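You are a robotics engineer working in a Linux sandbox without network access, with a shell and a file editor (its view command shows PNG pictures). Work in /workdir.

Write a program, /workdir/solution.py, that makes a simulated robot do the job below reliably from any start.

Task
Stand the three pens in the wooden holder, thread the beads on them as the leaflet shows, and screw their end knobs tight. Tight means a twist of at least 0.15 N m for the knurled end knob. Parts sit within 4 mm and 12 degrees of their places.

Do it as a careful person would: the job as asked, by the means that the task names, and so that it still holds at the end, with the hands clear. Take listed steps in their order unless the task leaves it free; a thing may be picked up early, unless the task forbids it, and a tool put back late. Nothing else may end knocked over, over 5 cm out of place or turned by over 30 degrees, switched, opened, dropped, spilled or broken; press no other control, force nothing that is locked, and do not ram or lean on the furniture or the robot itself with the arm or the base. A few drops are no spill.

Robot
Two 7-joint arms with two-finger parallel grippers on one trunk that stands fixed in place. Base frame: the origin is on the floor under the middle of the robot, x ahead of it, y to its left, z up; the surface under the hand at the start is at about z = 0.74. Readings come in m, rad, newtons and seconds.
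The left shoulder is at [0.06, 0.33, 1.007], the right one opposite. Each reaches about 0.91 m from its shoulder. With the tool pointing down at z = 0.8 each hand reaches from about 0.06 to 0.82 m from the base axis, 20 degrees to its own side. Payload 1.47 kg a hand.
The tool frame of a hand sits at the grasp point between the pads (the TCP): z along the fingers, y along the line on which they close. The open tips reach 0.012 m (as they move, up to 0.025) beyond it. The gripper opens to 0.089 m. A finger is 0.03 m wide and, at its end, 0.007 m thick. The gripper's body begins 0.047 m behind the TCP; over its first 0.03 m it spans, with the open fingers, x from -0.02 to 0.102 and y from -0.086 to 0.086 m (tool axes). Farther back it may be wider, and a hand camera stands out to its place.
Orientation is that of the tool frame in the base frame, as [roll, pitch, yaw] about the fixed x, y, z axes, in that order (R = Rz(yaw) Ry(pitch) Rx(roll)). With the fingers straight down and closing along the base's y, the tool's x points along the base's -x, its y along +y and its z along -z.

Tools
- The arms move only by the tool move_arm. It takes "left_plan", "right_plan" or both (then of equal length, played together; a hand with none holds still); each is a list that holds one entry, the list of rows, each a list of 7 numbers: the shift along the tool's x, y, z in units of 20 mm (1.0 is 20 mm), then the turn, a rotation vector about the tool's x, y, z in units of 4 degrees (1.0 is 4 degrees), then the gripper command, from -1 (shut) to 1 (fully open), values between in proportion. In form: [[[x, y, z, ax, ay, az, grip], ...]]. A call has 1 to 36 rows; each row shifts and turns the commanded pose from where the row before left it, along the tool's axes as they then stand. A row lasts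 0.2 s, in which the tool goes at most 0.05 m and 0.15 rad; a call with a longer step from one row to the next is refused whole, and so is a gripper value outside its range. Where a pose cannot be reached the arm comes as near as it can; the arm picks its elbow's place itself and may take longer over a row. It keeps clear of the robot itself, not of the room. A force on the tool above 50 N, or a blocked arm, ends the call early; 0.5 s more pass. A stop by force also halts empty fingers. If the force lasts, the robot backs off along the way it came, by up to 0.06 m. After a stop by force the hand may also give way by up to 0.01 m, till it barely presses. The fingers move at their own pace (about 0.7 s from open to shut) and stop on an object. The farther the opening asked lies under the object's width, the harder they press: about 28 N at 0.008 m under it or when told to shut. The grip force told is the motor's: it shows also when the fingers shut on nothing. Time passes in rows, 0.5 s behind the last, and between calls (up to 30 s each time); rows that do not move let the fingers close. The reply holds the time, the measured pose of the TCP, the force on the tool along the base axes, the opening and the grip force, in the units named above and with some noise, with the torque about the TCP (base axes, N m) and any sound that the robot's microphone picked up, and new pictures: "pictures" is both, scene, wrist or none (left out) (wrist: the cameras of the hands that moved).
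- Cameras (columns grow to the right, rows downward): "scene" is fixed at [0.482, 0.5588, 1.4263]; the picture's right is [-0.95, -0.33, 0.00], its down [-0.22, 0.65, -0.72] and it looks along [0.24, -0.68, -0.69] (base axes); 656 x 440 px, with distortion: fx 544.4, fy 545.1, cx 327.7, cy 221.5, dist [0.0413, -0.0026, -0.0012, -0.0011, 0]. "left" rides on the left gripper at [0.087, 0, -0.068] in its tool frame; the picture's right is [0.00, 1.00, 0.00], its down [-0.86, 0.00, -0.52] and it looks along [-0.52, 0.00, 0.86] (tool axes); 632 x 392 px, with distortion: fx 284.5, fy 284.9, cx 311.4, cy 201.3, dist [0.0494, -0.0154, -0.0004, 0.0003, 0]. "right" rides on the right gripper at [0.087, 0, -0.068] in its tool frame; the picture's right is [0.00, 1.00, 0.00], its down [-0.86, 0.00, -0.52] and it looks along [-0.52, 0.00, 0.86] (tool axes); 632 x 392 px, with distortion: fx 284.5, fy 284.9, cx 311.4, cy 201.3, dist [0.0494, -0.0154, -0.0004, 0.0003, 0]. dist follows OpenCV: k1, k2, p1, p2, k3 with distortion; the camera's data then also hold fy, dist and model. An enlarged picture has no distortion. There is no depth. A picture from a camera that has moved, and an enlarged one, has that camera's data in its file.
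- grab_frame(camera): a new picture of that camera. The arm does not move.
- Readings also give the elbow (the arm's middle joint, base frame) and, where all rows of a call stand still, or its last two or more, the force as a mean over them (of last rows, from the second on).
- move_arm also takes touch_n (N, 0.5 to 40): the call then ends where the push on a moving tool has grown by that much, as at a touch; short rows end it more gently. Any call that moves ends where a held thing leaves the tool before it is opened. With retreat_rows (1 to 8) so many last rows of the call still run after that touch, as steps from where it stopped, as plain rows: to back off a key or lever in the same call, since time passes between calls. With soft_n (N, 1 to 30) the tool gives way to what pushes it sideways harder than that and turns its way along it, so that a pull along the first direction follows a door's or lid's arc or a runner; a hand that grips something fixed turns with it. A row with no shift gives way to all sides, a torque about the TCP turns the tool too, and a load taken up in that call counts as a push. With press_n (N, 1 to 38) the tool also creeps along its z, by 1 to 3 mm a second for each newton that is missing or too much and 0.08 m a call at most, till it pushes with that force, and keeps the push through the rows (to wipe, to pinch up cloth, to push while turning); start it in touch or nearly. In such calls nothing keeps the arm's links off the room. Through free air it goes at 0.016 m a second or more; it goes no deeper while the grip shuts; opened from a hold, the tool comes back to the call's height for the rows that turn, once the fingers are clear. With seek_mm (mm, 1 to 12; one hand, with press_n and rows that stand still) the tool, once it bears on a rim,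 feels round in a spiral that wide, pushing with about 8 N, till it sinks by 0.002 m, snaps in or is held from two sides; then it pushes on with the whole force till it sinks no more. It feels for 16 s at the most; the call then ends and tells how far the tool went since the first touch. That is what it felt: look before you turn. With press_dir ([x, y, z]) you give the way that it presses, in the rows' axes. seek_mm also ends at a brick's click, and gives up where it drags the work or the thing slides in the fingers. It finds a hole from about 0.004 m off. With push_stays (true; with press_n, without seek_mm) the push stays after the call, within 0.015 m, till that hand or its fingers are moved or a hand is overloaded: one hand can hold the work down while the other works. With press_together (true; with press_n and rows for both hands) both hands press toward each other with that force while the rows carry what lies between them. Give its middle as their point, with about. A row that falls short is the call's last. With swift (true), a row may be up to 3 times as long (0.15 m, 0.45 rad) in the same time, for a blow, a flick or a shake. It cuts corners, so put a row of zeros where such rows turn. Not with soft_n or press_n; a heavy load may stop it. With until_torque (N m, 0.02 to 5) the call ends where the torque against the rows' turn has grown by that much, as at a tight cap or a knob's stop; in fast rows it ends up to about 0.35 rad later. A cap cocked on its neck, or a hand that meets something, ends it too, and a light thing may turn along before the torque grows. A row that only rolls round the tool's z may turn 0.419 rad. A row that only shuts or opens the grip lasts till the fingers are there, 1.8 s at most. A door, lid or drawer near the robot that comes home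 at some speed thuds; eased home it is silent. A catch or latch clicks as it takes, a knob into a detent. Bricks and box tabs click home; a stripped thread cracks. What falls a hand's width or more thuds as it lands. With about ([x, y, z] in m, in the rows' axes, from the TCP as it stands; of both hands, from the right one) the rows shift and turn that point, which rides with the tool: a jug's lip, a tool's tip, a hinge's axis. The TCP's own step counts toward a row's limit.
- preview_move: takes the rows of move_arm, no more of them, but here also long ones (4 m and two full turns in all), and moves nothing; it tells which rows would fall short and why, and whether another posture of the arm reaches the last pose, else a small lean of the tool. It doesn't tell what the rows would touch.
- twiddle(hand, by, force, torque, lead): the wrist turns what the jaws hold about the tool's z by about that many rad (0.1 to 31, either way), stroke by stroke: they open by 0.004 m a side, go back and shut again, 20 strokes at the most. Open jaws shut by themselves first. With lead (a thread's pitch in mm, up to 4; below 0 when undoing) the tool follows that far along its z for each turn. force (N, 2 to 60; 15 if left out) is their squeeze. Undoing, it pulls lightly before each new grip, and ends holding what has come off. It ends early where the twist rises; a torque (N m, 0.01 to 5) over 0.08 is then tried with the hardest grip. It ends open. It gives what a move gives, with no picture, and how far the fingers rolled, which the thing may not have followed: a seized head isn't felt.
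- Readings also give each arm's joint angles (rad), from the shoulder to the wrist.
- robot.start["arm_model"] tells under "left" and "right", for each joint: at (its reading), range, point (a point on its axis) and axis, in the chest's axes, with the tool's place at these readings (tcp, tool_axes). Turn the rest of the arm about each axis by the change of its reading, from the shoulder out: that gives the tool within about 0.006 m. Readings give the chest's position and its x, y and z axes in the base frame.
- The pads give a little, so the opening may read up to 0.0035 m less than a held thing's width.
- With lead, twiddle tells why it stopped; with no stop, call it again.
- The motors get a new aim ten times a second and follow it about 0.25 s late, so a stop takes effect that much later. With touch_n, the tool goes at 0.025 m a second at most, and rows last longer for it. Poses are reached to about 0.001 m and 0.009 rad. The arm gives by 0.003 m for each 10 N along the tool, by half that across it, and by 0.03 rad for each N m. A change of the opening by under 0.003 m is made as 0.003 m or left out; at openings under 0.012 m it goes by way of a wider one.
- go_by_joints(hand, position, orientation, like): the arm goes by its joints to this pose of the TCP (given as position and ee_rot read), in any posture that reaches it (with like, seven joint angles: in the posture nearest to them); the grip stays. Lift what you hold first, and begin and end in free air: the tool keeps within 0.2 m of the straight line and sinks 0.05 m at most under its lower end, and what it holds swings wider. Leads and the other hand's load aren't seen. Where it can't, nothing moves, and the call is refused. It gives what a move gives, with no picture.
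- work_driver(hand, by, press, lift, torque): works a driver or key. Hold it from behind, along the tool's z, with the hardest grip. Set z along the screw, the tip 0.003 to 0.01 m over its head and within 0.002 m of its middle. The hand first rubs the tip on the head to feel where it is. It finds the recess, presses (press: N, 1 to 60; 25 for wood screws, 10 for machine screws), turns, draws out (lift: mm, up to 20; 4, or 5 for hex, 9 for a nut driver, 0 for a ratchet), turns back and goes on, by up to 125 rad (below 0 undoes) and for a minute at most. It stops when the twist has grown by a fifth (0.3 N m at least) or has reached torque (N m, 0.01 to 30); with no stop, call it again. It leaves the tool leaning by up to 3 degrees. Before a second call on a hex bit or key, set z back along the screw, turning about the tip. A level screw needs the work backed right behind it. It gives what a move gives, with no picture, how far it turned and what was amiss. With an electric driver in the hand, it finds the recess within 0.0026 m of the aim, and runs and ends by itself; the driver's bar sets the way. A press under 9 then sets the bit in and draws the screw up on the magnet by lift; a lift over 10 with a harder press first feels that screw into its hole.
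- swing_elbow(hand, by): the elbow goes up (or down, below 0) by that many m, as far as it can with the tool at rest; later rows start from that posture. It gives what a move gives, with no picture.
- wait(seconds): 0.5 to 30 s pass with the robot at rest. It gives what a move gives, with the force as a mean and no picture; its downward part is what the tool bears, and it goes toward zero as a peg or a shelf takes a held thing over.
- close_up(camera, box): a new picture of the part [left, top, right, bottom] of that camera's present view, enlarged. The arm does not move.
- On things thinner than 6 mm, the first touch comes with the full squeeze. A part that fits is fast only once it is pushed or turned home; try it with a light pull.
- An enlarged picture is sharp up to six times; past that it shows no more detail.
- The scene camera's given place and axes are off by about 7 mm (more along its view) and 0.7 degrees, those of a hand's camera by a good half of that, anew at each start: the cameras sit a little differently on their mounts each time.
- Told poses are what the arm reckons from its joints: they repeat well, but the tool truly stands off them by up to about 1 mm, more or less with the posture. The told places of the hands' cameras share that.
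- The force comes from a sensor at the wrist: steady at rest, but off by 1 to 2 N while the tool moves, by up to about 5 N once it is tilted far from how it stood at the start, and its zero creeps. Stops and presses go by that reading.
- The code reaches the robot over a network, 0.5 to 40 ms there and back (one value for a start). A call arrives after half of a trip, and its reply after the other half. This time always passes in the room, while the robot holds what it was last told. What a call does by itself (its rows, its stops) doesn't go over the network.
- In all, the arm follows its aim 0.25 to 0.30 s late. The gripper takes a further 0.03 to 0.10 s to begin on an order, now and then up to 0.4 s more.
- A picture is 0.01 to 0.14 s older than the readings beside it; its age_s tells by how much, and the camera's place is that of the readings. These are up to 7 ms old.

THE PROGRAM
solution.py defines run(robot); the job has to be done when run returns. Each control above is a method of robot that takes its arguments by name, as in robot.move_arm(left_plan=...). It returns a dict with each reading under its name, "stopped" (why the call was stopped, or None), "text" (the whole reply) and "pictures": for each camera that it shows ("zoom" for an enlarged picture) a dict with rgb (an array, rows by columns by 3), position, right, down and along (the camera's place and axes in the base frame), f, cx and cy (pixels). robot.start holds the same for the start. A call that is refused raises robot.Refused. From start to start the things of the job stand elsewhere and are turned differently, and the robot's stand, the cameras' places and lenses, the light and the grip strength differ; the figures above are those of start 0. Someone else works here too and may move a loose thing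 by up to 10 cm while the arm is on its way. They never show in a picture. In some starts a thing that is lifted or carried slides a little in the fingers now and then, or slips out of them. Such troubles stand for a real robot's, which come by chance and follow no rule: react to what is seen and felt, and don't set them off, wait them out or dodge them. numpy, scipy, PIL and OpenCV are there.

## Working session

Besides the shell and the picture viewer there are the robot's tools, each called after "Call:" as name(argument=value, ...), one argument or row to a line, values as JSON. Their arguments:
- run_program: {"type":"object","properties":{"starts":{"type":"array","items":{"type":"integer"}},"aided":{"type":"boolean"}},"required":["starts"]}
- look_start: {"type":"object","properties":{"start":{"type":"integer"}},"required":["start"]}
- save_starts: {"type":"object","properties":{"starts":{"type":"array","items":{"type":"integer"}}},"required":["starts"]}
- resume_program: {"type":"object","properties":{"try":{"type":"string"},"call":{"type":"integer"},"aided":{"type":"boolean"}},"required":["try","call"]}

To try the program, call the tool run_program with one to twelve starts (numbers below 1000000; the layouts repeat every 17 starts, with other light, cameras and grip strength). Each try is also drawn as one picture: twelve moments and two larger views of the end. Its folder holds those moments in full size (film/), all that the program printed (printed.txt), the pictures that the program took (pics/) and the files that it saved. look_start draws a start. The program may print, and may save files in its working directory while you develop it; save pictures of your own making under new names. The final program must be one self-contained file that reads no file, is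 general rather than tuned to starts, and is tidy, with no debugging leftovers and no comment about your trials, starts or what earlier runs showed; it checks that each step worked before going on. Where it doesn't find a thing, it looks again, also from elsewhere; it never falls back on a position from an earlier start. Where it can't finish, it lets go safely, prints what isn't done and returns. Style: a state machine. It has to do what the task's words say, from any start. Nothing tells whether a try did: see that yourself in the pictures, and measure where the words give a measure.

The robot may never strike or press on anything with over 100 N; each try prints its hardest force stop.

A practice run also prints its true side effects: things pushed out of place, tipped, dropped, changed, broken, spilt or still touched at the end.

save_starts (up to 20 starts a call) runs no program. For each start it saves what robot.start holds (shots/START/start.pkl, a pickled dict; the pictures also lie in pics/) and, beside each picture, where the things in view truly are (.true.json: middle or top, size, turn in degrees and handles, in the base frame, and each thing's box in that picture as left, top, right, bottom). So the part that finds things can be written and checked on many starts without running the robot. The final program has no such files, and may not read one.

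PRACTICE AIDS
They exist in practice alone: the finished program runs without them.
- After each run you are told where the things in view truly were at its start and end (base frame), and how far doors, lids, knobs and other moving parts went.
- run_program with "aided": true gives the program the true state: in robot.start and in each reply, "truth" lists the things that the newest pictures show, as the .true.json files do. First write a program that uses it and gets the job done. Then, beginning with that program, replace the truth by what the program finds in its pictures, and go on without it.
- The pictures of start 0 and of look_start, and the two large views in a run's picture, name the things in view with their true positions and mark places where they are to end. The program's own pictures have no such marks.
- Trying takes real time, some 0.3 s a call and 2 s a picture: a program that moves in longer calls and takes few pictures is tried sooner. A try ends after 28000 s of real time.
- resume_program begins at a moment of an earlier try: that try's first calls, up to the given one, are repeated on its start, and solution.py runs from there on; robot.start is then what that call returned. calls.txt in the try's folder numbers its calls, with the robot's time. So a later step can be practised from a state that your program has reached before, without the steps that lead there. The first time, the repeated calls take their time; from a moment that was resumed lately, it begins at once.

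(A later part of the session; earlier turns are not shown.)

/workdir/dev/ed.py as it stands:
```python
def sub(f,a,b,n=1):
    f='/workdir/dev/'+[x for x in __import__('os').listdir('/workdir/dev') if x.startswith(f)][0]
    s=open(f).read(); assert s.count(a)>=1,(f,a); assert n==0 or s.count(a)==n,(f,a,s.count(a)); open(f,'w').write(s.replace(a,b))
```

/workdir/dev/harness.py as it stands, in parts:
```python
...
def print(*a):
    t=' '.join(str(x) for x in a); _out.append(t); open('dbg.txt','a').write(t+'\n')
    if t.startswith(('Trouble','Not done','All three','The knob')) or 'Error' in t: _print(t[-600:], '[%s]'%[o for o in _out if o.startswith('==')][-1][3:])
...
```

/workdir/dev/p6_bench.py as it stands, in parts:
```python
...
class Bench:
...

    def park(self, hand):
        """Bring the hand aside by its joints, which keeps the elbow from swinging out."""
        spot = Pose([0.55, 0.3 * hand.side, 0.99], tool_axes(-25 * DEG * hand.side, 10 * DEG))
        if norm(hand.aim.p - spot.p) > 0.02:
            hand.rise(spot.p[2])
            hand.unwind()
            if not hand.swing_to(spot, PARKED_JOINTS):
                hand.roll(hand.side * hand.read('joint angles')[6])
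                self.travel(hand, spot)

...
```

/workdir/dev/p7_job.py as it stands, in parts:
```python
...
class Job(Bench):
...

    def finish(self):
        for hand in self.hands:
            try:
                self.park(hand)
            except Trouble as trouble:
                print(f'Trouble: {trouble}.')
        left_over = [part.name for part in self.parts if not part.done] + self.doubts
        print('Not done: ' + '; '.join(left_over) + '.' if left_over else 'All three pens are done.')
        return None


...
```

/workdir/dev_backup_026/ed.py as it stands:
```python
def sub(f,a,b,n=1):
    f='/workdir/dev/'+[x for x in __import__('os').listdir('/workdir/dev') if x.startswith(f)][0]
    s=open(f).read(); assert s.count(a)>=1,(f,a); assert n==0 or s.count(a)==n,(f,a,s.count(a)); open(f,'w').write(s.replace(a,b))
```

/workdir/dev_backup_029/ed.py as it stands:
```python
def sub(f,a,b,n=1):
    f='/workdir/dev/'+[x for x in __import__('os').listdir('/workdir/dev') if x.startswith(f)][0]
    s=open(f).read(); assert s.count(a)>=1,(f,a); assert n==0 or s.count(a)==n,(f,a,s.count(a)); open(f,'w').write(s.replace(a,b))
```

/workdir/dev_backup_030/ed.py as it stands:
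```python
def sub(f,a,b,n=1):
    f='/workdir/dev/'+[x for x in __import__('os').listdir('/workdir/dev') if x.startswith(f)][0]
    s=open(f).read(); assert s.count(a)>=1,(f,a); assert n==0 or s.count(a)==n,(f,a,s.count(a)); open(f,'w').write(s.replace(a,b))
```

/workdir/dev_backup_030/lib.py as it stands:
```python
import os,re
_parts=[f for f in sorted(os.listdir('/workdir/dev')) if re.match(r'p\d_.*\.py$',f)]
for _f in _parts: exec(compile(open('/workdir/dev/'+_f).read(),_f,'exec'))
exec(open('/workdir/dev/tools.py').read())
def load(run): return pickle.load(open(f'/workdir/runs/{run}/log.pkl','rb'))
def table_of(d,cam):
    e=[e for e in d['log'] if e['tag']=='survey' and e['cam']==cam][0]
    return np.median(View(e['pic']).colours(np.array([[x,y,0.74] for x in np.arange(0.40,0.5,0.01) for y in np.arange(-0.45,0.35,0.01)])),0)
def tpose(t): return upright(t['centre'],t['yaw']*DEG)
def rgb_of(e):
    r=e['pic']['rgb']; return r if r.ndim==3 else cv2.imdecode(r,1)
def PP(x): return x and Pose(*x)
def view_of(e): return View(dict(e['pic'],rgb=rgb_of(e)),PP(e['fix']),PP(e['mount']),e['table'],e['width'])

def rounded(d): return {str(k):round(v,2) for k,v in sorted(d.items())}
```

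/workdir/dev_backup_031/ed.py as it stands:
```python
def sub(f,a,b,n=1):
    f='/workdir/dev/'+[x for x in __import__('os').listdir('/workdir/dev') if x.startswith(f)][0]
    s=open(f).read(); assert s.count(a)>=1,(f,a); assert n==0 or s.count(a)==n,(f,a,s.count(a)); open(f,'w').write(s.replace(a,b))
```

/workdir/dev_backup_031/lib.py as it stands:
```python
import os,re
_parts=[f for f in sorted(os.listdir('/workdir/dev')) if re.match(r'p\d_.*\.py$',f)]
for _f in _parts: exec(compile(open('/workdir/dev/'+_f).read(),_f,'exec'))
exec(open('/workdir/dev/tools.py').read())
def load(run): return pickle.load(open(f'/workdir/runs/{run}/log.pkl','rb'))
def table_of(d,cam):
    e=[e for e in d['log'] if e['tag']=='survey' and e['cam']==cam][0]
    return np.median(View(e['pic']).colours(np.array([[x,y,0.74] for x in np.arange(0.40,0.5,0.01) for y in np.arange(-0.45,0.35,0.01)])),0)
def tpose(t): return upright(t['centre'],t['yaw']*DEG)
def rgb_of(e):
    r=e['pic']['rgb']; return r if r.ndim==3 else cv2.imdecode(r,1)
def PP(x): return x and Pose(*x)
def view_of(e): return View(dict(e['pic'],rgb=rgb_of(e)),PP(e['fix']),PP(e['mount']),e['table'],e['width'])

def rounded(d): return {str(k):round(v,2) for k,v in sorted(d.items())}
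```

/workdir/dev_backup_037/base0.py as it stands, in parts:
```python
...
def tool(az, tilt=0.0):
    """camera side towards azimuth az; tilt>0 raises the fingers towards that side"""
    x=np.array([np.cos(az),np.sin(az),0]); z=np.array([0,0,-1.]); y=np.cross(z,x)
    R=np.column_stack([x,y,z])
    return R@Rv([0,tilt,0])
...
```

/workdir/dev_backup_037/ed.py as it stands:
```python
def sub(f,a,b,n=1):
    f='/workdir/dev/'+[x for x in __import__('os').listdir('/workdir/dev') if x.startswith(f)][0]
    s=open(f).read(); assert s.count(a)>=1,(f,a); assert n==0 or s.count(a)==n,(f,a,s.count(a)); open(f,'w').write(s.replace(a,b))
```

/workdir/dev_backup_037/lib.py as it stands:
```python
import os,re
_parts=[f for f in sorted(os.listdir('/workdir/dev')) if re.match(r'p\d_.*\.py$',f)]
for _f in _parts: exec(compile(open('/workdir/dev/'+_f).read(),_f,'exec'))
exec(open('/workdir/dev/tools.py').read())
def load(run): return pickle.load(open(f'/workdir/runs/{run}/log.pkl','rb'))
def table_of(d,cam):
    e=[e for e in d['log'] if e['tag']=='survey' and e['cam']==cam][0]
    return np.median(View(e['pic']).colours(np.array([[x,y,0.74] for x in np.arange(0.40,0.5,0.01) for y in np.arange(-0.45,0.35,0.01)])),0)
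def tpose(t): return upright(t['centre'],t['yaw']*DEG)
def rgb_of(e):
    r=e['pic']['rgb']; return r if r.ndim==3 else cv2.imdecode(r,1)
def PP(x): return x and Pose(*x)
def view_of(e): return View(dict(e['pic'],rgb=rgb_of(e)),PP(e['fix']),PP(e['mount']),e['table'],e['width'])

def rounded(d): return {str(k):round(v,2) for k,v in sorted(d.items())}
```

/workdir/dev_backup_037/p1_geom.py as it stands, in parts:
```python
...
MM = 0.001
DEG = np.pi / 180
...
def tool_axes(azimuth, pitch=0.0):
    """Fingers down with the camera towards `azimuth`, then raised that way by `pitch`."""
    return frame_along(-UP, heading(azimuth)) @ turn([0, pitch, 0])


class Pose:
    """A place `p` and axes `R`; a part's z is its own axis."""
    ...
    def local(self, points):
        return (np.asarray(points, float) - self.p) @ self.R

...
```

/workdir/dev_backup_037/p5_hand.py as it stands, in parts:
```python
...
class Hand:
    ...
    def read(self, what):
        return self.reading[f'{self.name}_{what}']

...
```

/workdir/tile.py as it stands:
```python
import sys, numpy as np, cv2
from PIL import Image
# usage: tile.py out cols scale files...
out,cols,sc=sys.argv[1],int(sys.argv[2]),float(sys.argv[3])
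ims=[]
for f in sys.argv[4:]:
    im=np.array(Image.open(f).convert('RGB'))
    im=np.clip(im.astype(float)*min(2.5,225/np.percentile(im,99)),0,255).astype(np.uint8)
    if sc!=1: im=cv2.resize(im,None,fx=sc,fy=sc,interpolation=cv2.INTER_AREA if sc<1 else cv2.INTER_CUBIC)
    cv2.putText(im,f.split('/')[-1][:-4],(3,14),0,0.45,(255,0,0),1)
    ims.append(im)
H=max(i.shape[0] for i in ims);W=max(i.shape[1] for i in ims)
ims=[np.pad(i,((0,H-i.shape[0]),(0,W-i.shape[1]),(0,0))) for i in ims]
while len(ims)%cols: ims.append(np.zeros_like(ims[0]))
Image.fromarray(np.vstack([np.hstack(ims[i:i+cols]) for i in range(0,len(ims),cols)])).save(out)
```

```bash
cd /workdir; cat dev/harness.py; cat dev/x4a.py dev/x4.py; cat dev/build.py; ls runs/037_start1005; tail -5 runs/037_start1005/calls.txt
```

```text
# ---- dev recorder
import pickle as _pk, sys as _sys, traceback as _tb
np.set_printoptions(precision=3, suppress=True, linewidth=200)
_out=[]; _print=print
def print(*a):
    t=' '.join(str(x) for x in a); _out.append(t); open('dbg.txt','a').write(t+'\n')
    if t.startswith(('Trouble','Not done','All three','The knob')) or 'Error' in t: _print(t[-600:], '[%s]'%[o for o in _out if o.startswith('==')][-1][3:])
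class Rec:
    def __init__(s,robot): s._r=robot; s.start=robot.start; s.Refused=robot.Refused; s.log=[]; s.n=0; s.job=None; s.margin={}; s.snaps={}; s.joints=[]
    def __getattr__(s,name):
        f=getattr(s._r,name)
        def g(**k):
            r=f(**k); s.n+=1
            if s.job:
                fr=_sys._getframe(1); st=[]
                while fr:
                    if isinstance(fr.f_locals.get('self'),Job) and fr.f_code.co_name not in('run','<genexpr>','<listcomp>'): st.append(fr.f_code.co_name)
                    fr=fr.f_back
                tag='/'.join(st[::-1])
                for c,p in (r.get('pictures') or {}).items():
                    h=getattr(s.job,k.get('camera',c),s.job.hand); p=dict(p); p['rgb']=cv2.imencode('.jpg',p['rgb'],[1,97,cv2.IMWRITE_JPEG_SAMPLING_FACTOR,cv2.IMWRITE_JPEG_SAMPLING_FACTOR_444])[1]
                    P=lambda q: q and (q.p,q.R); part=s.job.part
                    s.log.append(dict(tag=tag,n=s.n,cam=h.name,pic=p,truth=r.get('truth'),fix=P(h.fix),mount=P(h.mount),table=h.table,width=h.width,held=P(h.held),holder=P(s.job.holder),part=part and part.name,pose=part and P(part.pose),hole=part and part.hole))
                for hn in ('left','right'):
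                    if hn+'_joint angles' in r:
                        q=np.array(r[hn+'_joint angles']); rg=np.array(s.job.robot_start['arm_model'][hn]['range']); m=np.minimum(q-rg[:,0],rg[:,1]-q)
                        ey=abs(r[hn+'_elbow'][1]); s.joints.append((s.n,tag,name,hn,q,r[hn+'_elbow'],r[hn+'_position'],r['clock']))
                        if ey>s.margin.get(hn+' elbow',(0,))[0]: s.margin[hn+' elbow']=(round(ey,3),s.n,tag)
                        if m.min()<s.margin.get(hn,(9,))[0]: s.margin[hn]=(round(float(m.min()),2),'q%d'%(m.argmin()+1),s.n,tag)
            if r.get('stopped'):
                if 'as was asked' not in r['stopped'] and 'amount asked' not in r['stopped']: print('   [call %d %s stopped: %s]'%(s.n,name,r['stopped']))
            elif 'out of reach' in r['text']: print('   [call %d %s]'%(s.n,[l for l in r['text'].split('\n') if 'out of reach' in l]))
            for l in r['text'].split('\n'):
                if 'sound' in l.lower() and 'no sound' not in l.lower() and name!='close_up' and name!='grab_frame': print('   [call %d %s]'%(s.n,l[:150]))
            return r
        return g
def _snap(job,state):
    hs=[{k:v for k,v in h.__dict__.items() if k not in('robot','blank','reading')} for h in job.hands]
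    def enc(o):
        if isinstance(o,Pose): return ('Pose',o.p,o.R)
        if isinstance(o,View): return None
        if isinstance(o,Turned): return ('Shape',[ROUND,FLOWER,KNOB].index(o))
        if isinstance(o,Hand): return ('Hand',o.name)
        if isinstance(o,Part): return ('Part',o.name)
        if isinstance(o,dict): return {k:enc(v) for k,v in o.items()}
        if isinstance(o,list): return [enc(v) for v in o]
        return o
    return dict(state=state.__name__,hands=enc(hs),parts=[enc(p.__dict__) for p in job.parts],job=enc({k:v for k,v in job.__dict__.items() if k not in('left','right','hands','parts','robot_start') and not callable(v) or isinstance(v,Pose)}))
def _restore(job,sn):
    def dec(o):
        if isinstance(o,tuple) and o and isinstance(o[0],str):
            if o[0]=='Pose': return Pose(o[1],o[2])
            if o[0]=='Shape': return [ROUND,FLOWER,KNOB][o[1]]
            if o[0]=='Hand': return getattr(job,o[1])
            if o[0]=='Part': return [p for p in job.parts if p.name==o[1]][0]
        if isinstance(o,dict): return {k:dec(v) for k,v in o.items()}
        if isinstance(o,list): return [dec(v) for v in o]
        return o
    for h,d in zip(job.hands,sn['hands']): h.__dict__.update(dec(d))
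    by={p.name:p for p in job.parts}; job.parts=[by[d['name']] for d in sn['parts']]
    for p,d in zip(job.parts,sn['parts']): p.__dict__.update(dec(d))
    job.__dict__.update(dec(sn['job'])); return getattr(job,sn['state'])
def run(robot):
    rec=Rec(robot); state=None; now=robot.start
    if RESUME:
        old=_pk.loads(__import__('zlib').decompress(__import__('base64').b64decode(RESUME))); rec.start=old['start']; rec.n=old['n']
        for c in ('left','right'): rec.start['pictures'][c]['rgb']=np.zeros((392,632,3),np.uint8)
    job=Job(rec); job.robot_start=rec.start; rec.job=job
    if RESUME:
        state=_restore(job,old['snap'])
        r=rec.wait(seconds=0.5)
        for h in job.hands: h.reading=r
    def wrapped(name):
        f=getattr(job,name)
        def g():
            if sum(o.startswith('Trouble') for o in _out)>DEV_TROUBLES or max(h.reading['clock'] for h in job.hands)>DEV_CLOCK: _print('dev stop at',name,job.part and job.part.name); return None
            rec.snaps[rec.n]=_snap(job,f); print('== %d %s %s t=%.0f'%(rec.n,name,job.part.name if job.part else '',max(h.reading['clock'] for h in job.hands))); return f()
        g.__name__=name; return g
    for name in STATES: 
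        if hasattr(job,name): setattr(job,name,wrapped(name))
    if state: job.survey=getattr(job,state.__name__)
    try: job.run()
    except Exception: print(_tb.format_exc()[-900:])
    print('margins',rec.margin,'t',max(h.reading['clock'] for h in job.hands))
    _pk.dump(dict(start=rec.start,log=rec.log,snaps=rec.snaps,joints=rec.joints),open('log.pkl','wb'))
STATES='survey find_holder fetch_holder calibrate find_part pick_pen stand_pen pick_turned thread_bead lay_down start_knob hold_pen run_down tighten_knob recover give_up finish'.split()
def rounded(d): return {str(k):round(v,2) for k,v in sorted(d.items())}
DEV_TROUBLES=7; DEV_CLOCK=1500
def knob_truth(job):
    if not job.robot_start.get('truth') and not RESUME: return ''
    t=job.left.robot._r.grab_frame(camera='left').get('truth') or []; job.left.robot.n+=1; ax=job.on_axis(job.part,0)
    return [(int(x['yaw']),x['centre'][2]) for x in t if norm(np.array(x['centre'][:2])-ax[:2])<0.012 and x['name'][:4]=='knur']

SEED=2;DROP_BEADS=1;DROP_PENS=1

DEV_TROUBLES=200; DEV_CLOCK=6000
_dropped=set(); _rng=np.random.default_rng(SEED)
def _drop(self,hand,part,goal,low):
    _dropped.add(part.name); f=_rng.uniform(0.0,0.85)
    z=_rng.uniform(*low) if f<0.6 else 0.93
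    self.travel(hand,Pose(at_height((1-f)*hand.aim.p+f*goal,z),hand.aim.R))
    print('   DROP at',hand.pose.p); hand.grip(0.04); hand.grip(0); raise Trouble('test drop')
_bring=Job.bring_over_rod
def _drop_bring(self,hand,part):
    if part.name not in _dropped and DROP_BEADS: _drop(self,hand,part,self.on_axis(part,0),(0.80,0.90))
    return _bring(self,hand,part)
Job.bring_over_rod=_drop_bring
_stand=Job.stand_pen
def _drop_stand(self):
    if self.part.name not in _dropped and DROP_PENS: _drop(self,self.hand,self.part,self.beside_hole(self.part)[0],(0.81,0.87))
    return _stand(self)
Job.stand_pen=_drop_stand
_give=Job.give_up; _skipped=[]
def _skip(self):
    print('Not done: SKIP',self.part.name); _skipped.append(self.part.name); _give(self)
    for p in self.parts:
        if p.hole==self.part.hole: p.done=True
    return self.next_part
Job.give_up=_skip
_look=Bench.lookouts
Bench.lookouts=lambda s,p: itertools.islice(_look(s,p),10)
_p2=_print
def _print(*a):
    if a[0].startswith('All three') and _skipped: _p2('test ended, skipped',_skipped)
    elif 'test drop' not in a[0]: _p2(*a)
"""build.py final | dev [run call] [extra.py]"""
import sys,os,re,pickle,zlib,base64
os.chdir('/workdir')
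src=''.join(open('dev/'+f).read() for f in sorted(os.listdir('dev')) if re.match(r'p\d_.*\.py$',f))
a=sys.argv[1:]
if a[0]=='final': src=''.join(l for l in src.splitlines(True) if '#DBG' not in l)
if a[0]=='dev':
    extra=[x for x in a if x.endswith('.py')]; a=[x for x in a if x not in extra]
    src+=open('dev/harness.py').read()
    res=''
    if len(a)>1:
        d=pickle.load(open(f'runs/{a[1]}/log.pkl','rb')); n=int(a[2]); st=dict(d['start']); st.pop('truth',None)
        st['pictures']={c:{k:v for k,v in st['pictures'][c].items() if k!='rgb'} for c in ('left','right')}
        res=base64.b64encode(zlib.compress(pickle.dumps(dict(start=st,n=n,snap=d['snaps'][n])))).decode()
    src+=f'RESUME={res!r}\n'
    for x in extra: src+=open(x).read()
open('solution.py','w').write(src); compile(src,'solution.py','exec'); print(len(src.split('\n')),'lines')
calls.txt
film
film.png
pics
printed.txt
solution.py
661 1001.7 s move_arm
662 1003.5 s move_arm
663 1006.6 s move_arm
664 1009.4 s move_arm
665 1011.0 s go_by_joints
```

```bash
cd /workdir; python - <<'E'
exec(open('dev/ed.py').read())
sub('p6','''    def park(self, hand):
        """Bring the hand aside by its joints, which keeps the elbow from swinging out."""
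        spot = Pose([0.55, 0.3 * hand.side, 0.99], tool_axes(-25 * DEG * hand.side, 10 * DEG))''','''    def park(self, hand, ahead=0.55, aside=0.3):
        """Bring the hand aside by its joints, which keeps the elbow from swinging out."""
        spot = Pose([ahead, aside * hand.side, 0.99], tool_axes(-25 * DEG * hand.side, 10 * DEG))''')
sub('p7','''    def finish(self):
        for hand in self.hands:
            try:
                self.park(hand)
''','''    def finish(self):
        """Leave the hands clear of the work and the work in plain view, and report."""
        for hand in self.hands:
            try:
                self.park(hand)
                self.park(hand, 0.63, 0.2)
''')
E
cat runs/037_start1007/printed.txt runs/037_start1016/printed.txt
python - <<'E'
import json,glob,numpy as np
for r in ('037_start1007','037_start1016'):
    fs=sorted(glob.glob(f'/workdir/runs/{r}/pics/*.json'),key=lambda f:int(f.split('/')[-1].split('_')[0]))
    out=[]
    for f in fs[-75:]:
        d=json.load(open(f)); p=d['position']
        if p[1]>0.12: out.append(f.split('/')[-1][:-5]+':%.2f'%p[2])
    print(r,out)
E
```

```text
Trouble: the knob of the teal pen is not where it was.
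All three pens are done.
Trouble: the knob of the pink pen is not where it was.
All three pens are done.
037_start1007 ['410_zoom:1.04', '411_zoom:1.04', '413_zoom:0.88', '415_zoom:0.86', '512_zoom:1.04', '513_zoom:1.04', '515_zoom:0.88', '517_zoom:0.86', '522_zoom:1.04', '523_zoom:1.04', '525_zoom:0.87', '527_zoom:0.86', '623_zoom:1.04', '624_zoom:1.04', '626_zoom:0.87', '628_zoom:0.86']
037_start1016 ['426_zoom:1.04', '427_zoom:1.04', '429_zoom:0.87', '433_zoom:1.04', '434_zoom:1.04', '437_zoom:0.87', '439_zoom:0.86', '536_zoom:1.04', '537_zoom:1.04', '539_zoom:0.87', '541_zoom:0.86', '642_zoom:1.04', '643_zoom:1.04', '645_zoom:0.87', '648_zoom:0.86']
```

```bash
cd /workdir; P=runs/037_start1007/pics; Q=runs/037_start1016/pics; python tile.py v/a.png 4 0.5 $P/512_zoom.png $P/515_zoom.png $P/517_zoom.png $P/522_zoom.png $Q/426_zoom.png $Q/427_zoom.png $Q/429_zoom.png $Q/433_zoom.png
```

```text
(no output)
```

View /workdir/v/a.png

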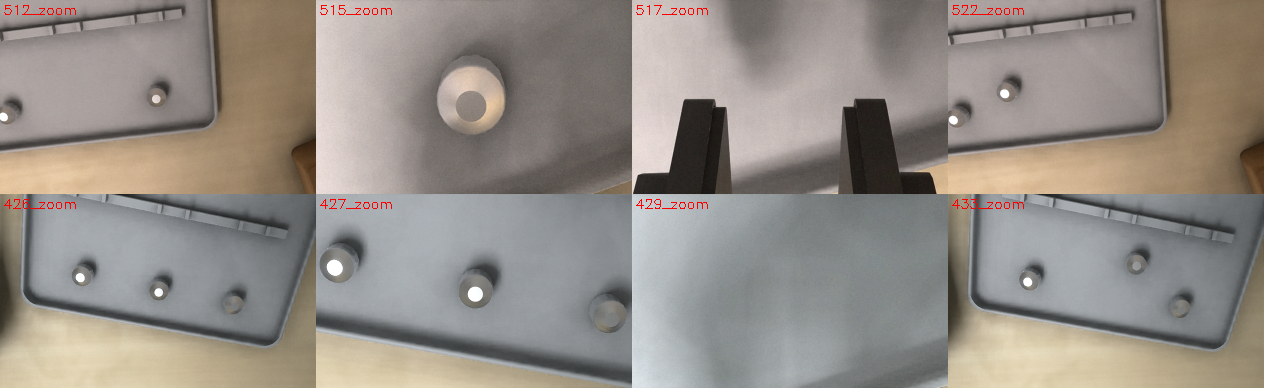

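```bash
cd /workdir; echo 'SEED=5;DROP_BEADS=1;DROP_PENS=1' > dev/x4a.py; sed -i '1i\\' dev/x4a.py; python dev/build.py dev dev/x4a.py dev/x4.py
```

```text
2208 lines
```

Call:
run_program(
  starts=[12],
  aided=true,
)

```text
start 12: the program ran to its end; ended at 2005 s after 1344 calls; force stops 0; side effects: none; picture: runs/038_start12/film.png
truly, at the start (base frame, m): wooden pen holder middle [0.779, -0.081, 0.761], turned -130.0 degrees; pink bead pen middle [0.754, 0.135, 0.758], turned -3.0 degrees; white round bead middle [0.709, -0.318, 0.752], turned -86.0 degrees; red flower bead middle [0.642, -0.231, 0.752], turned -86.0 degrees; yellow round bead middle [0.773, -0.359, 0.752], turned -86.0 degrees; teal bead pen middle [0.751, 0.079, 0.758], turned -3.0 degrees; orange round bead middle [0.653, -0.368, 0.752], turned -86.0 degrees; white flower bead middle [0.765, -0.268, 0.752], turned -86.0 degrees; blue round bead middle [0.702, -0.226, 0.752], turned -86.0 degrees; purple bead pen middle [0.757, 0.191, 0.758], turned -3.0 degrees; green round bead middle [0.646, -0.276, 0.752], turned -86.0 degrees; yellow flower bead middle [0.713, -0.364, 0.752], turned -86.0 degrees; pink round bead middle [0.762, -0.221, 0.752], turned -86.0 degrees; knurled end knob middle [0.655, 0.196, 0.752], turned 87.0 degrees; knurled end knob middle [0.652, 0.14, 0.752], turned 87.0 degrees; knurled end knob middle [0.649, 0.084, 0.752], turned 87.0 degrees
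truly, at the end (base frame, m): wooden pen holder middle [0.414, 0.02, 0.761], turned -164.0 degrees; pink bead pen middle [0.468, 0.035, 0.816], turned -45.0 degrees; white round bead middle [0.468, 0.035, 0.84], turned 92.0 degrees; red flower bead middle [0.467, 0.035, 0.856], turned 97.0 degrees; yellow round bead middle [0.467, 0.035, 0.872], turned 36.0 degrees; teal bead pen middle [0.415, 0.02, 0.816], turned -105.0 degrees; orange round bead middle [0.415, 0.02, 0.84], turned 122.0 degrees; white flower bead middle [0.482, -0.304, 0.748], turned -16.0 degrees; blue round bead middle [0.702, -0.225, 0.752], turned -85.0 degrees; purple bead pen middle [0.361, 0.003, 0.816], turned -45.0 degrees; green round bead middle [0.361, 0.003, 0.84], turned -12.0 degrees; yellow flower bead middle [0.361, 0.002, 0.856], turned -79.0 degrees; pink round bead middle [0.362, 0.002, 0.872], turned -55.0 degrees; knurled end knob middle [0.507, 0.065, 0.747], turned 171.0 degrees; knurled end knob middle [0.467, 0.035, 0.888], turned 118.0 degrees; knurled end knob middle [0.362, 0.002, 0.888], turned -20.0 degrees
Trouble: right arm: stopped in row 7 (right hand): the held thing left the tool; the commanded pose is now the measured one. [354 lay_down orange round bead t=539]
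Trouble: right arm: stopped in row 8 (right hand): the held thing left the tool; the commanded pose is now the measured one. [519 lay_down white flower bead t=772]
Trouble: the white flower bead has slid in the fingers. [540 thread_bead white flower bead t=809]
Trouble: the white flower bead is nowhere in sight and in reach. [555 find_part white flower bead t=834]
Trouble: the white flower bead is nowhere in sight and in reach. [644 find_part white flower bead t=955]
Trouble: the white flower bead is nowhere in sight and in reach. [740 find_part white flower bead t=1091]
Not done: SKIP white flower bead [833 give_up white flower bead t=1215]
Trouble: the knob of the purple pen is not where it was. [1139 pick_turned knob of the purple pen t=1667]
Trouble: the knob of the purple pen is not where it was. [1191 pick_turned knob of the purple pen t=1752]
test ended, skipped ['white flower bead']
```

```bash
cd /workdir; D=runs/038_start12/dbg.txt; grep -n "^== 3[3-6][0-9] " $D | head -20; awk '/^== 33[0-9] /,/^== 37[0-9] /' $D | grep -v swing | cut -c1-200 | head -50; echo ......; awk '/^== 49[0-9] /,/^== 64[0-9] /' $D | grep -v swing | cut -c1-200 | head -120
```

```text
165:== 333 lay_down orange round bead t=499
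167:== 343 find_part orange round bead t=522
170:== 346 pick_turned orange round bead t=526
174:== 354 lay_down orange round bead t=539
178:== 358 recover orange round bead t=549
180:== 364 find_part orange round bead t=560
183:== 367 pick_turned orange round bead t=563
== 333 lay_down orange round bead t=499
   spot [ 0. -0.  0.] 0.0 0.039155003
== 343 find_part orange round bead t=522
   candidate [ 0.372 -0.134  0.754] [(0.54, 60), (0.35, 32), (0.59, 53), (0.91, 82), (0.85, 42), (0.8, 40)] [ 0.371 -0.135  0.751] [0.179 0.723 0.668]
      tint [-0.501  0.565  0.856] orange 0.98
== 346 pick_turned orange round bead t=526
   part [-0.455  0.356 -1.031] [ 370.381 -134.752  750.057] [0.176 0.718 0.674] 0.94
   grasp right 76 [-10.   0.  18.] [ 0.  0. -1.]
   part [ 0.054  0.603 -0.019] [ 370.436 -134.149  750.038] [0.176 0.716 0.676] 0.91
== 354 lay_down orange round bead t=539
   spot [ 0. -0.  0.] 0.0 0.041065004
   [call 358 move_arm stopped: stopped in row 7 (right hand): the held thing left the tool; the commanded pose is now the measured one]
Trouble: right arm: stopped in row 7 (right hand): the held thing left the tool; the commanded pose is now the measured one.
== 358 recover orange round bead t=549
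== 364 find_part orange round bead t=560
   candidate [ 0.374 -0.166  0.754] [(0.97, 106), (0.63, 57), (0.71, 64)] [ 0.371 -0.168  0.749] [ 0.    -0.002  1.   ]
      tint [-0.427  0.563  0.848] orange 0.98
== 367 pick_turned orange round bead t=563
   part [ 0.242 -0.022  0.427] [ 371.641 -167.848  749.212] [0.    0.001 1.   ] 0.99
   grasp right -1 [ 0.     0.    18.498] [ 0.  0. -1.]
   part [ 0.393  0.161 -0.294] [ 372.034 -167.688  748.918] [0.002 0.002 1.   ] 0.88
== 375 thread_bead orange round bead t=574
......
== 491 find_part white flower bead t=736
   candidate [ 0.766 -0.264  0.754] [(0.41, 45), (0.88, 79), (0.38, 34)] [ 0.765 -0.266  0.752] [0.004 0.003 1.   ]
      tint [ 0.272 -0.078 -0.157] white 0.96
== 494 pick_turned white flower bead t=740
   part [ 0.26  -0.092  0.457] [ 765.421 -266.533  752.347] [0.003 0.002 1.   ] 0.9
   grasp right 4 [ 0.     0.    18.463] [ 0.  0. -1.]
   part [-0.039 -0.112 -0.121] [ 765.382 -266.645  752.226] [0.002 0.002 1.   ] 0.79
== 502 thread_bead white flower bead t=750
   DROP at [ 0.635 -0.161  0.897]
Trouble: test drop.
== 505 recover white flower bead t=755
== 508 find_part white flower bead t=758
   candidate [ 0.584 -0.002  0.754] [(0.31, 34), (0.36, 32), (0.38, 34), (0.76, 38), (0.84, 42), (0.65, 32)] [ 0.585 -0.004  0.752] [-0.956 -0.293  0.03 ]
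      tint [ 0.153 -0.067 -0.146] white 0.99
== 511 pick_turned white flower bead t=760
   part [ 0.261  0.41  -0.387] [585.439  -3.327 751.837] [-0.937 -0.349  0.027] 0.77
   grasp right 20 [-10.   0.  18.] [ 0.  0. -1.]
   part [-0.057  0.033 -0.79 ] [585.382  -3.295 751.047] [-0.933 -0.339  0.122] 0.75
== 519 lay_down white flower bead t=772
   spot [ 0. -0.  0.] 0.0 0.041065004
   [call 523 move_arm stopped: stopped in row 8 (right hand): the held thing left the tool; the commanded pose is now the measured one]
Trouble: right arm: stopped in row 8 (right hand): the held thing left the tool; the commanded pose is now the measured one.
== 523 recover white flower bead t=783
== 529 find_part white flower bead t=794
   candidate [ 0.412 -0.27   0.754] [(0.39, 43), (0.93, 84), (0.29, 26)] [ 0.412 -0.271  0.749] [0.003 0.002 1.   ]
      tint [ 0.085 -0.072 -0.153] white 0.98
== 532 pick_turned white flower bead t=798
   part [-0.501 -0.208 -0.654] [ 411.499 -271.399  748.169] [-0.002  0.001  1.   ] 0.91
   grasp right 16 [ 0.     0.    18.476] [ 0.  0. -1.]
   part [0.468 0.116 0.407] [ 411.967 -271.283  748.576] [-0.005 -0.     1.   ] 0.8
== 540 thread_bead white flower bead t=809
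   rod [ 0.226 -0.666  0.006] {'edge': 0.97, 'rod': 0.97, 'top': 0.65}
   held [ 2.271  4.716 18.048] [-0.218 -0.    17.743] [ 0.189 -0.065 -0.98 ] 0.24 0.0109
Trouble: the white flower bead has slid in the fingers.
== 544 recover white flower bead t=812
== 548 lay_down white flower bead t=819
   spot [ 0. -0.  0.] 0.0 0.041065004
== 555 find_part white flower bead t=834
   candidate [ 0.302 -0.144  0.754] [(0.25, 28), (0.28, 25), (0.24, 22), (0.34, 30), (0.27, 13), (0.36, 18)] [ 0.296 -0.132  0.752] [ 0.152 -0.6    0.785]
   candidate [ 0.304 -0.272  0.754] [(0.15, 16), (0.15, 14), (0.16, 14), (0.3, 27), (0.3, 15), (0.46, 23)] [ 0.301 -0.278  0.759] [ 0.287 -0.544 -0.788]
   candidate [ 0.304 -0.32   0.754] [(0.1, 9), (0.15, 11), (0.11, 10), (0.22, 19), (0.22, 11), (0.23, 16)] [ 0.299 -0.321  0.756] [0.816 0.573 0.082]
   candidate [ 0.3   -0.238  0.754] [(0.07, 7), (0.15, 13), (0.1, 9), (0.23, 11), (0.31, 15), (0.29, 14)] [ 0.295 -0.252  0.76 ] [-0.999 -0.02   0.042]
   candidate [0.696 0.04  0.754] [(0.25, 18), (0.32, 18), (0.33, 14), (0.41, 31), (0.42, 11), (0.35, 13)] [0.695 0.046 0.757] [ 0.414 -0.437  0.798]
   candidate [0.351 0.04  0.79 ] [(0.1, 8), (0.22, 14), (0.15, 8), (0.27, 13), (0.17, 12), (0.32, 16)] [0.351 0.049 0.795] [ 0.27   0.69  -0.671]
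   candidate [ 0.706 -0.272  0.754] [(0.89, 98), (0.62, 56), (0.53, 48)] [ 0.705 -0.271  0.751] [ 0.002 -0.003  1.   ]
   candidate [ 0.726 -0.198  0.754] [(0.1, 8), (0.17, 13), (0.17, 15), (0.28, 12), (0.27, 14), (0.3, 12)] [ 0.732 -0.202  0.755] [ 0.074 -0.996 -0.046]
   candidate [ 0.598 -0.214  0.754] [(0.2, 22), (0.19, 17), (0.26, 24), (0.34, 30), (0.39, 19), (0.34, 17)] [ 0.607 -0.218  0.75 ] [-0.834  0.033  0.55 ]
   candidate [ 0.614 -0.39   0.754] [(0.13, 14), (0.23, 20), (0.19, 17), (0.35, 31), (0.31, 15), (0.29, 14)] [ 0.616 -0.388  0.752] [-0.767 -0.027  0.641]
   candidate [0.622 0.06  0.754] [(0.18, 16), (0.31, 19), (0.21, 19), (0.36, 32), (0.46, 20), (0.4, 28)] [0.625 0.055 0.751] [-0.425 -0.905  0.011]
   candidate [0.584 0.4   0.754] [(0.13, 15), (0.18, 16), (0.2, 18), (0.24, 22), (0.3, 15), (0.32, 16)] [0.598 0.407 0.758] [-0.605 -0.267 -0.75 ]
   candidate [0.308 0.22  0.754] [(0.29, 12), (0.65, 12), (0.43, 14), (0.47, 15), (0.59, 14), (0.41, 17)] [0.299 0.216 0.754] [-0.    -0.001  1.   ]
   candidate [0.734 0.278 0.754] [(0.2, 16), (0.24, 17), (0.31, 21), (0.27, 22), (0.49, 11), (0.46, 19)] [0.733 0.265 0.752] [-0.657  0.164 -0.736]
   candidate [0.652 0.088 0.754] [(0.29, 32), (0.26, 24), (0.83, 74)] [0.649 0.084 0.752] [0.002 0.01  1.   ]
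   candidate [0.66  0.196 0.754] [(0.33, 36), (0.29, 26), (0.91, 82)] [0.655 0.196 0.753] [-0.001 -0.002  1.   ]
   candidate [0.656 0.146 0.754] [(0.34, 37), (0.35, 31), (0.82, 74)] [0.652 0.14  0.752] [-0.001  0.004  1.   ]
   candidate [0.652 0.438 0.754] [(0.19, 21), (0.22, 20), (0.25, 22), (0.29, 14), (0.28, 14), (0.34, 24)] [0.647 0.444 0.755] [ 0.388 -0.922  0.018]
   candidate [0.604 0.384 0.754] [(0.17, 19), (0.2, 18), (0.22, 20), (0.32, 28), (0.4, 20), (0.35, 25)] [0.616 0.38  0.749] [0.848 0.519 0.109]
   candidate [ 0.304 -0.086  0.754] [(0.14, 13), (0.2, 14), (0.25, 18), (0.31, 15), (0.32, 16), (0.32, 28)] [ 0.303 -0.086  0.754] [ 0.276 -0.926  0.257]
   candidate [ 0.598 -0.212  0.754] [(0.19, 21), (0.27, 21), (0.26, 24), (0.34, 30), (0.49, 18), (0.42, 19)] [ 0.606 -0.22   0.753] [ 0.047  0.999 -0.022]
   candidate [ 0.308 -0.178  0.754] [(0.14, 13), (0.26, 18), (0.28, 19), (0.37, 18), (0.46, 23), (0.41, 21)] [ 0.302 -0.177  0.76 ] [-0.31  -0.951 -0.005]
   candidate [ 0.312 -0.466  0.754] [(0.11, 10), (0.1, 7), (0.18, 12), (0.23, 12), (0.19, 10), (0.26, 13)] [ 0.307 -0.466  0.758] [ 0.001 -1.    -0.003]
   candidate [ 0.31  -0.102  0.754] [(0.17, 15), (0.26, 18), (0.32, 22), (0.38, 19), (0.41, 20), (0.4, 20)] [ 0.302 -0.105  0.76 ] [ 0.468  0.883 -0.029]
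   candidate [0.582 0.4   0.754] [(0.11, 12), (0.15, 13), (0.11, 10), (0.22, 11), (0.27, 13), (0.23, 12)] [0.585 0.394 0.752] [ 0.936  0.351 -0.033]
   candidate [ 0.347 -0.038  0.79 ] [(0.27, 24), (0.33, 20), (0.35, 25), (0.44, 27), (0.28, 23), (0.49, 25)] [ 0.337 -0.03   0.791] [-0.009  0.007 -1.   ]
   candidate [0.306 0.09  0.754] [(0.14, 12), (0.19, 13), (0.22, 16), (0.33, 17), (0.31, 15), (0.37, 19)] [0.305 0.09  0.755] [-0.577  0.482 -0.659]
   candidate [0.602 0.258 0.754] [(0.21, 23), (0.27, 21), (0.28, 17), (0.39, 30), (0.46, 19), (0.49, 18)] [0.608 0.259 0.754] [0.038 0.938 0.345]
   candidate [0.606 0.444 0.754] [(0.1, 11), (0.16, 14), (0.14, 12), (0.2, 10), (0.14, 10), (0.23, 16)] [0.605 0.445 0.754] [-0.607 -0.745  0.277]
   candidate [0.312 0.132 0.754] [(0.13, 12), (0.23, 16), (0.06, 4), (0.29, 15), (0.35, 18), (0.39, 19)] [0.307 0.134 0.758] [-0.002  1.    -0.004]
   candidate [ 0.302 -0.15   0.754] [(0.12, 13), (0.19, 17), (0.18, 16), (0.37, 18), (0.35, 25), (0.4, 20)] [ 0.298 -0.143  0.757] [ 0.457 -0.548 -0.701]
   candidate [ 0.302 -0.048  0.754] [(0.12, 13), (0.19, 17), (0.25, 23), (0.29, 27), (0.32, 23), (0.42, 21)] [ 0.296 -0.044  0.756] [-0.999 -0.034 -0.005]
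   candidate [ 0.304 -0.474  0.754] [(0.11, 10), (0.1, 7), (0.13, 9), (0.19, 17), (0.21, 11), (0.26, 13)] [ 0.299 -0.473  0.756] [ 0.002 -1.     0.006]
   candidate [0.39  0.056 0.754] [(0.09, 10), (0.12, 11), (0.1, 9), (0.22, 20), (0.2, 10), (0.24, 12)] [0.384 0.056 0.754] [ 0.629 -0.467  0.622]
   candidate [0.432 0.068 0.754] [(0.04, 4), (0.09, 8), (0.09, 8), (0.23, 21), (0.22, 11), (0.2, 10)] [0.422 0.068 0.755] [ 0.423 -0.739  0.524]
   candidate [0.338 0.042 0.754] [(0.1, 11), (0.13, 12), (0.15, 14), (0.2, 18), (0.2, 10), (0.23, 11)] [0.339 0.041 0.754] [ 0.282 -0.794  0.539]
   candidate [ 0.302 -0.126  0.754] [(0.17, 15), (0.18, 12), (0.12, 8), (0.29, 14), (0.35, 15), (0.32, 16)] [ 0.297 -0.133  0.758] [ 0.999  0.039 -0.03 ]
   candidate [0.302 0.154 0.754] [(0.13, 14), (0.22, 20), (0.13, 12), (0.31, 28), (0.38, 19), (0.35, 17)] [0.294 0.147 0.757] [ 0.01  -1.    -0.021]
   candidate [0.654 0.08  0.754] [(0.39, 43), (0.43, 39), (0.85, 76)] [0.649 0.084 0.754] [ 0.006 -0.01   1.   ]
   candidate [0.656 0.136 0.754] [(0.34, 38), (0.39, 35), (0.82, 74)] [0.652 0.14  0.753] [ 0.004 -0.013  1.   ]
   candidate [0.66  0.19  0.754] [(0.24, 27), (0.29, 26), (0.79, 71)] [0.655 0.196 0.752] [ 0.001 -0.012  1.   ]
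   candidate [0.788 0.03  0.754] [(0.12, 13), (0.15, 12), (0.17, 15), (0.2, 18), (0.33, 13), (0.25, 13)] [0.787 0.041 0.753] [0.047 0.993 0.106]
   candidate [ 0.598 -0.22   0.754] [(0.2, 22), (0.18, 16), (0.19, 17), (0.39, 35), (0.36, 18), (0.37, 26)] [ 0.601 -0.218  0.751] [-0.653  0.55   0.52 ]
   candidate [0.712 0.198 0.754] [(0.18, 20), (0.19, 17), (0.2, 18), (0.27, 30), (0.36, 18), (0.41, 28)] [0.707 0.191 0.753] [ 0.117 -0.989 -0.092]
   candidate [0.748 0.29  0.754] [(0.05, 4), (0.1, 5), (0.06, 4), (0.15, 13), (0.16, 11), (0.18, 9)] [0.758 0.278 0.75 ] [-0.507  0.523 -0.685]
   candidate [0.658 0.136 0.754] [(0.38, 41), (0.4, 36), (0.87, 78)] [0.652 0.141 0.752] [ 0.002 -0.014  1.   ]
   candidate [0.654 0.08  0.754] [(0.37, 41), (0.43, 38), (0.89, 80)] [0.649 0.084 0.753] [ 0.004 -0.012  1.   ]
   candidate [0.66  0.192 0.754] [(0.28, 31), (0.31, 28), (0.86, 78)] [0.655 0.197 0.752] [ 0.001 -0.014  1.   ]
   candidate [0.712 0.2   0.754] [(0.24, 26), (0.29, 26), (0.35, 31), (0.32, 28), (0.35, 17), (0.45, 32)] [0.708 0.192 0.752] [ 0.07  -0.996 -0.046]
   candidate [0.796 0.03  0.754] [(0.22, 18), (0.17, 13), (0.21, 17), (0.31, 23), (0.35, 13), (0.37, 14)] [0.803 0.022 0.753] [-0.368  0.841  0.397]
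   candidate [0.706 0.064 0.754] [(0.24, 27), (0.22, 19), (0.32, 28), (0.35, 38), (0.38, 19), (0.46, 23)] [0.7   0.064 0.754] [ 0.039  0.717 -0.696]
Trouble: the white flower bead is nowhere in sight and in reach.
== 640 recover white flower bead t=942
```

```bash
cd /workdir; cat dev/show.py; python - <<'E'
exec(open('dev/lib.py').read())
d=load('038_start12')
for i,e in enumerate(d['log']):
    if 528<=e['n']<=600:
        t=[x for x in (e['truth'] or []) if x['name'].startswith('white flower')]
        print(i,e['n'],e['tag'],e['cam'],np.round(e['pic']['position'],2),round(e['pic']['f']),e['width'],t and t[0]['centre']) if (t or e['n']<560) else None
E
```

```text
exec(open('/workdir/dev/lib.py').read())
d=load(sys.argv[1]); cols=int(sys.argv[2]); sc=float(sys.argv[3])
if len(sys.argv)==4:
    for i,e in enumerate(d['log']): print(i,e['tag'],e['n'],e['cam'],rgb_of(e).shape,round(e['pic']['f']))
    sys.exit()
ims=[]
for a in sys.argv[4:]:
    for i in (range(int(a.split('-')[0]),int(a.split('-')[1])+1) if '-' in a else [int(a)]):
        e=d['log'][i]; im=bright(rgb_of(e)).copy(); cv2.putText(im,f"{i} #{e['n']} {e['tag'].split('/')[-1]} {e.get('part')}",(3,18),0,0.6,(255,0,0),2); ims.append(im)
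tile(ims,cols,sc=sc)
154 531 find_part/see_turned/candidates right [ 0.45 -0.11  1.03] 284 0.0198 [0.411, -0.271, 0.748]
155 532 find_part/see_turned right [ 0.45 -0.11  1.03] 1431 0.0198 [0.411, -0.271, 0.748]
156 534 pick_turned/refit_turned right [ 0.44 -0.27  1.  ] 1711 0.0301 [0.411, -0.271, 0.748]
157 536 pick_turned/refit_turned right [ 0.49 -0.25  0.86] 1357 0.0301 [0.411, -0.271, 0.748]
158 542 thread_bead/_drop_bring/bring_over_rod/track_holder right [0.43 0.03 1.01] 284 0.0109 [0.34, 0.002, 0.973]
159 543 thread_bead/_drop_bring/bring_over_rod/see_rod right [0.43 0.03 1.01] 1460 0.0109 [0.34, 0.002, 0.973]
160 544 thread_bead/_drop_bring/bring_over_rod/measure_turned right [0.43 0.03 1.01] 1157 0.0109 [0.34, 0.002, 0.973]
161 550 lay_down/turned_rest/clear_spot right [ 0.42 -0.31  1.08] 284 0.0102 [0.336, -0.31, 1.034]
162 557 find_part/see_turned/candidates right [ 0.46 -0.12  1.04] 284 0.0205 [0.365, -0.144, 0.978]
163 558 find_part/see_turned right [ 0.46 -0.12  1.04] 1544 0.0205 [0.365, -0.144, 0.978]
164 559 find_part/see_turned right [ 0.46 -0.12  1.04] 1638 0.0205 [0.365, -0.144, 0.978]
165 560 find_part/see_turned right [ 0.46 -0.12  1.04] 1690 0.0205 [0.365, -0.144, 0.978]
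166 562 find_part/see_turned/candidates right [ 0.37 -0.12  1.04] 284 0.0205 [0.285, -0.145, 0.978]
167 563 find_part/see_turned right [ 0.37 -0.12  1.04] 1463 0.0205 [0.285, -0.145, 0.978]
168 565 find_part/see_turned/candidates right [ 0.65 -0.22  1.04] 284 0.0205 [0.567, -0.225, 0.972]
169 566 find_part/see_turned right [ 0.65 -0.22  1.04] 1257 0.0205 [0.567, -0.225, 0.972]
170 567 find_part/see_turned right [ 0.65 -0.22  1.04] 1718 0.0205 [0.567, -0.225, 0.972]
171 568 find_part/see_turned right [ 0.65 -0.22  1.04] 1290 0.0205 [0.567, -0.225, 0.972]
172 569 find_part/see_turned right [ 0.65 -0.22  1.04] 1244 0.0205 [0.567, -0.225, 0.972]
173 570 find_part/see_turned right [ 0.65 -0.22  1.04] 1428 0.0205 [0.567, -0.225, 0.972]
174 571 find_part/see_turned right [ 0.65 -0.22  1.04] 1436 0.0205 [0.567, -0.225, 0.972]
175 572 find_part/see_turned right [ 0.65 -0.22  1.04] 1342 0.0205 [0.567, -0.225, 0.972]
176 576 find_part/see_turned/candidates left [0.65 0.22 1.04] 284 0.0205 [0.536, -0.306, 1.006]
177 577 find_part/see_turned left [0.65 0.22 1.04] 1471 0.0205 [0.536, -0.306, 1.006]
178 578 find_part/see_turned left [0.65 0.22 1.04] 1714 0.0205 [0.536, -0.306, 1.006]
179 579 find_part/see_turned left [0.65 0.22 1.04] 1253 0.0205 [0.536, -0.306, 1.006]
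180 580 find_part/see_turned left [0.65 0.22 1.04] 1332 0.0205 [0.536, -0.306, 1.006]
181 581 find_part/see_turned left [0.65 0.22 1.04] 1343 0.0205 [0.536, -0.306, 1.006]
182 582 find_part/see_turned left [0.65 0.22 1.04] 1336 0.0205 [0.536, -0.306, 1.006]
183 583 find_part/see_turned left [0.65 0.22 1.04] 1405 0.0205 [0.536, -0.306, 1.006]
184 584 find_part/see_turned left [0.65 0.22 1.04] 1434 0.0205 [0.536, -0.306, 1.006]
185 588 find_part/see_turned/candidates right [ 0.58 -0.28  1.04] 284 0.0205 [0.484, -0.28, 0.978]
186 589 find_part/see_turned right [ 0.58 -0.28  1.04] 1692 0.0205 [0.484, -0.28, 0.978]
187 590 find_part/see_turned right [ 0.58 -0.28  1.04] 1188 0.0205 [0.484, -0.28, 0.978]
188 591 find_part/see_turned right [ 0.58 -0.28  1.04] 1690 0.0205 [0.484, -0.28, 0.978]
189 592 find_part/see_turned right [ 0.58 -0.28  1.04] 1690 0.0205 [0.484, -0.28, 0.978]
190 593 find_part/see_turned right [ 0.58 -0.28  1.04] 1690 0.0205 [0.484, -0.28, 0.978]
191 597 find_part/see_turned/candidates left [0.58 0.28 1.04] 284 0.0205 [0.537, -0.306, 1.006]
192 598 find_part/see_turned left [0.58 0.28 1.04] 1251 0.0205 [0.537, -0.306, 1.006]
193 599 find_part/see_turned left [0.58 0.27 1.04] 1715 0.0205 [0.537, -0.306, 1.006]
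194 600 find_part/see_turned left [0.58 0.27 1.04] 1692 0.0205 [0.537, -0.306, 1.006]
```

```bash
cd /workdir; python dev/show.py 038_start12 3 0.7 157 158 160 161 162 168; sed -n 534,560p runs/038_start12/calls.txt | tr '\n' ';'; python - <<'E'
exec(open('dev/lib.py').read())
d=load('038_start12')
for i in (157,158,161,162,168,185):
    e=d['log'][i]; v=view_of(e); t=[x for x in e['truth'] if x['name'].startswith('white flower')][0]
    print(i,v.tool.p,v.tool.local(t['centre'])/MM,t)
for j in d['joints']:
    if 534<=j[0]<=556 and j[3]=='right': print(j[0],j[1][-40:],j[2],np.round(j[6],3),round(j[7],1))
E
```

```text
534 801.0 s close_up;535 803.4 s move_arm;536 803.5 s close_up;537 804.3 s move_arm;538 806.1 s move_arm;539 807.1 s move_arm;540 808.7 s move_arm;541 812.3 s move_arm;542 812.4 s grab_frame;543 812.4 s close_up;544 812.5 s close_up;545 813.9 s move_arm;546 814.8 s move_arm;547 816.6 s move_arm;548 819.3 s go_by_joints;549 822.1 s move_arm;550 822.1 s grab_frame;551 826.0 s move_arm;552 830.2 s move_arm;553 831.2 s move_arm;554 833.1 s move_arm;555 834.4 s move_arm;556 836.5 s move_arm;557 836.6 s grab_frame;558 836.7 s close_up;559 838.1 s close_up;560 839.6 s close_up;157 [ 0.411 -0.271  0.79 ] [-0.566  0.144 42.329] {'name': 'white flower bead', 'centre': [0.411, -0.271, 0.748], 'size': [0.023, 0.023, 0.016], 'yaw': 106.0, 'tilt': 0, 'foot_top_z': [0.74, 0.756]}
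158 [0.348 0.004 0.939] [ -7.992  -0.395 -34.037] {'name': 'white flower bead', 'centre': [0.34, 0.002, 0.973], 'size': [0.023, 0.023, 0.016], 'yaw': 98.0, 'tilt': 15, 'foot_top_z': [0.962, 0.984]}
161 [ 0.349 -0.311  1.002] [ -7.618  -0.47  -34.177] {'name': 'white flower bead', 'centre': [0.336, -0.31, 1.034], 'size': [0.023, 0.023, 0.016], 'yaw': 83.0, 'tilt': 5, 'foot_top_z': [1.024, 1.043]}
162 [ 0.378 -0.141  0.96 ] [-11.812  -0.196 -18.875] {'name': 'white flower bead', 'centre': [0.365, -0.144, 0.978], 'size': [0.023, 0.023, 0.016], 'yaw': 100.0, 'tilt': 22, 'foot_top_z': [0.964, 0.991]}
168 [ 0.583 -0.224  0.957] [-12.263  -0.154 -18.807] {'name': 'white flower bead', 'centre': [0.567, -0.225, 0.972], 'size': [0.023, 0.023, 0.016], 'yaw': 87.0, 'tilt': 28, 'foot_top_z': [0.957, 0.986]}
185 [ 0.497 -0.279  0.961] [-11.794  -0.174 -18.203] {'name': 'white flower bead', 'centre': [0.484, -0.28, 0.978], 'size': [0.023, 0.023, 0.016], 'yaw': 88.0, 'tilt': 22, 'foot_top_z': [0.965, 0.992]}
535 pick_turned/travel move_arm [ 0.411 -0.271  0.79 ] 803.4
537 pick_turned move_arm [ 0.412 -0.271  0.783] 804.3
538 pick_turned move_arm [ 0.412 -0.271  0.766] 806.1
539 pick_turned move_arm [ 0.412 -0.271  0.766] 807.1
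540 pick_turned move_arm [ 0.412 -0.272  0.804] 808.7
541 d_bead/_drop_bring/bring_over_rod/travel move_arm [0.348 0.004 0.939] 812.3
545 recover/withdraw move_arm [0.348 0.004 0.939] 813.9
546 recover/withdraw move_arm [0.348 0.004 0.939] 814.8
547 recover/park move_arm [0.348 0.004 0.99 ] 816.6
548 recover/park go_by_joints [ 0.55  -0.299  0.99 ] 819.3
549 lay_down/turned_rest/clear_spot/travel move_arm [ 0.35  -0.311  1.002] 822.1
551 lay_down/travel move_arm [ 0.37  -0.142  0.816] 826.0
552 lay_down move_arm [ 0.371 -0.142  0.764] 830.2
553 lay_down move_arm [ 0.371 -0.142  0.765] 831.2
554 lay_down move_arm [ 0.37  -0.142  0.794] 833.1
555 lay_down/withdraw move_arm [ 0.37  -0.141  0.815] 834.4
556 find_part/travel move_arm [ 0.378 -0.14   0.96 ] 836.5
```

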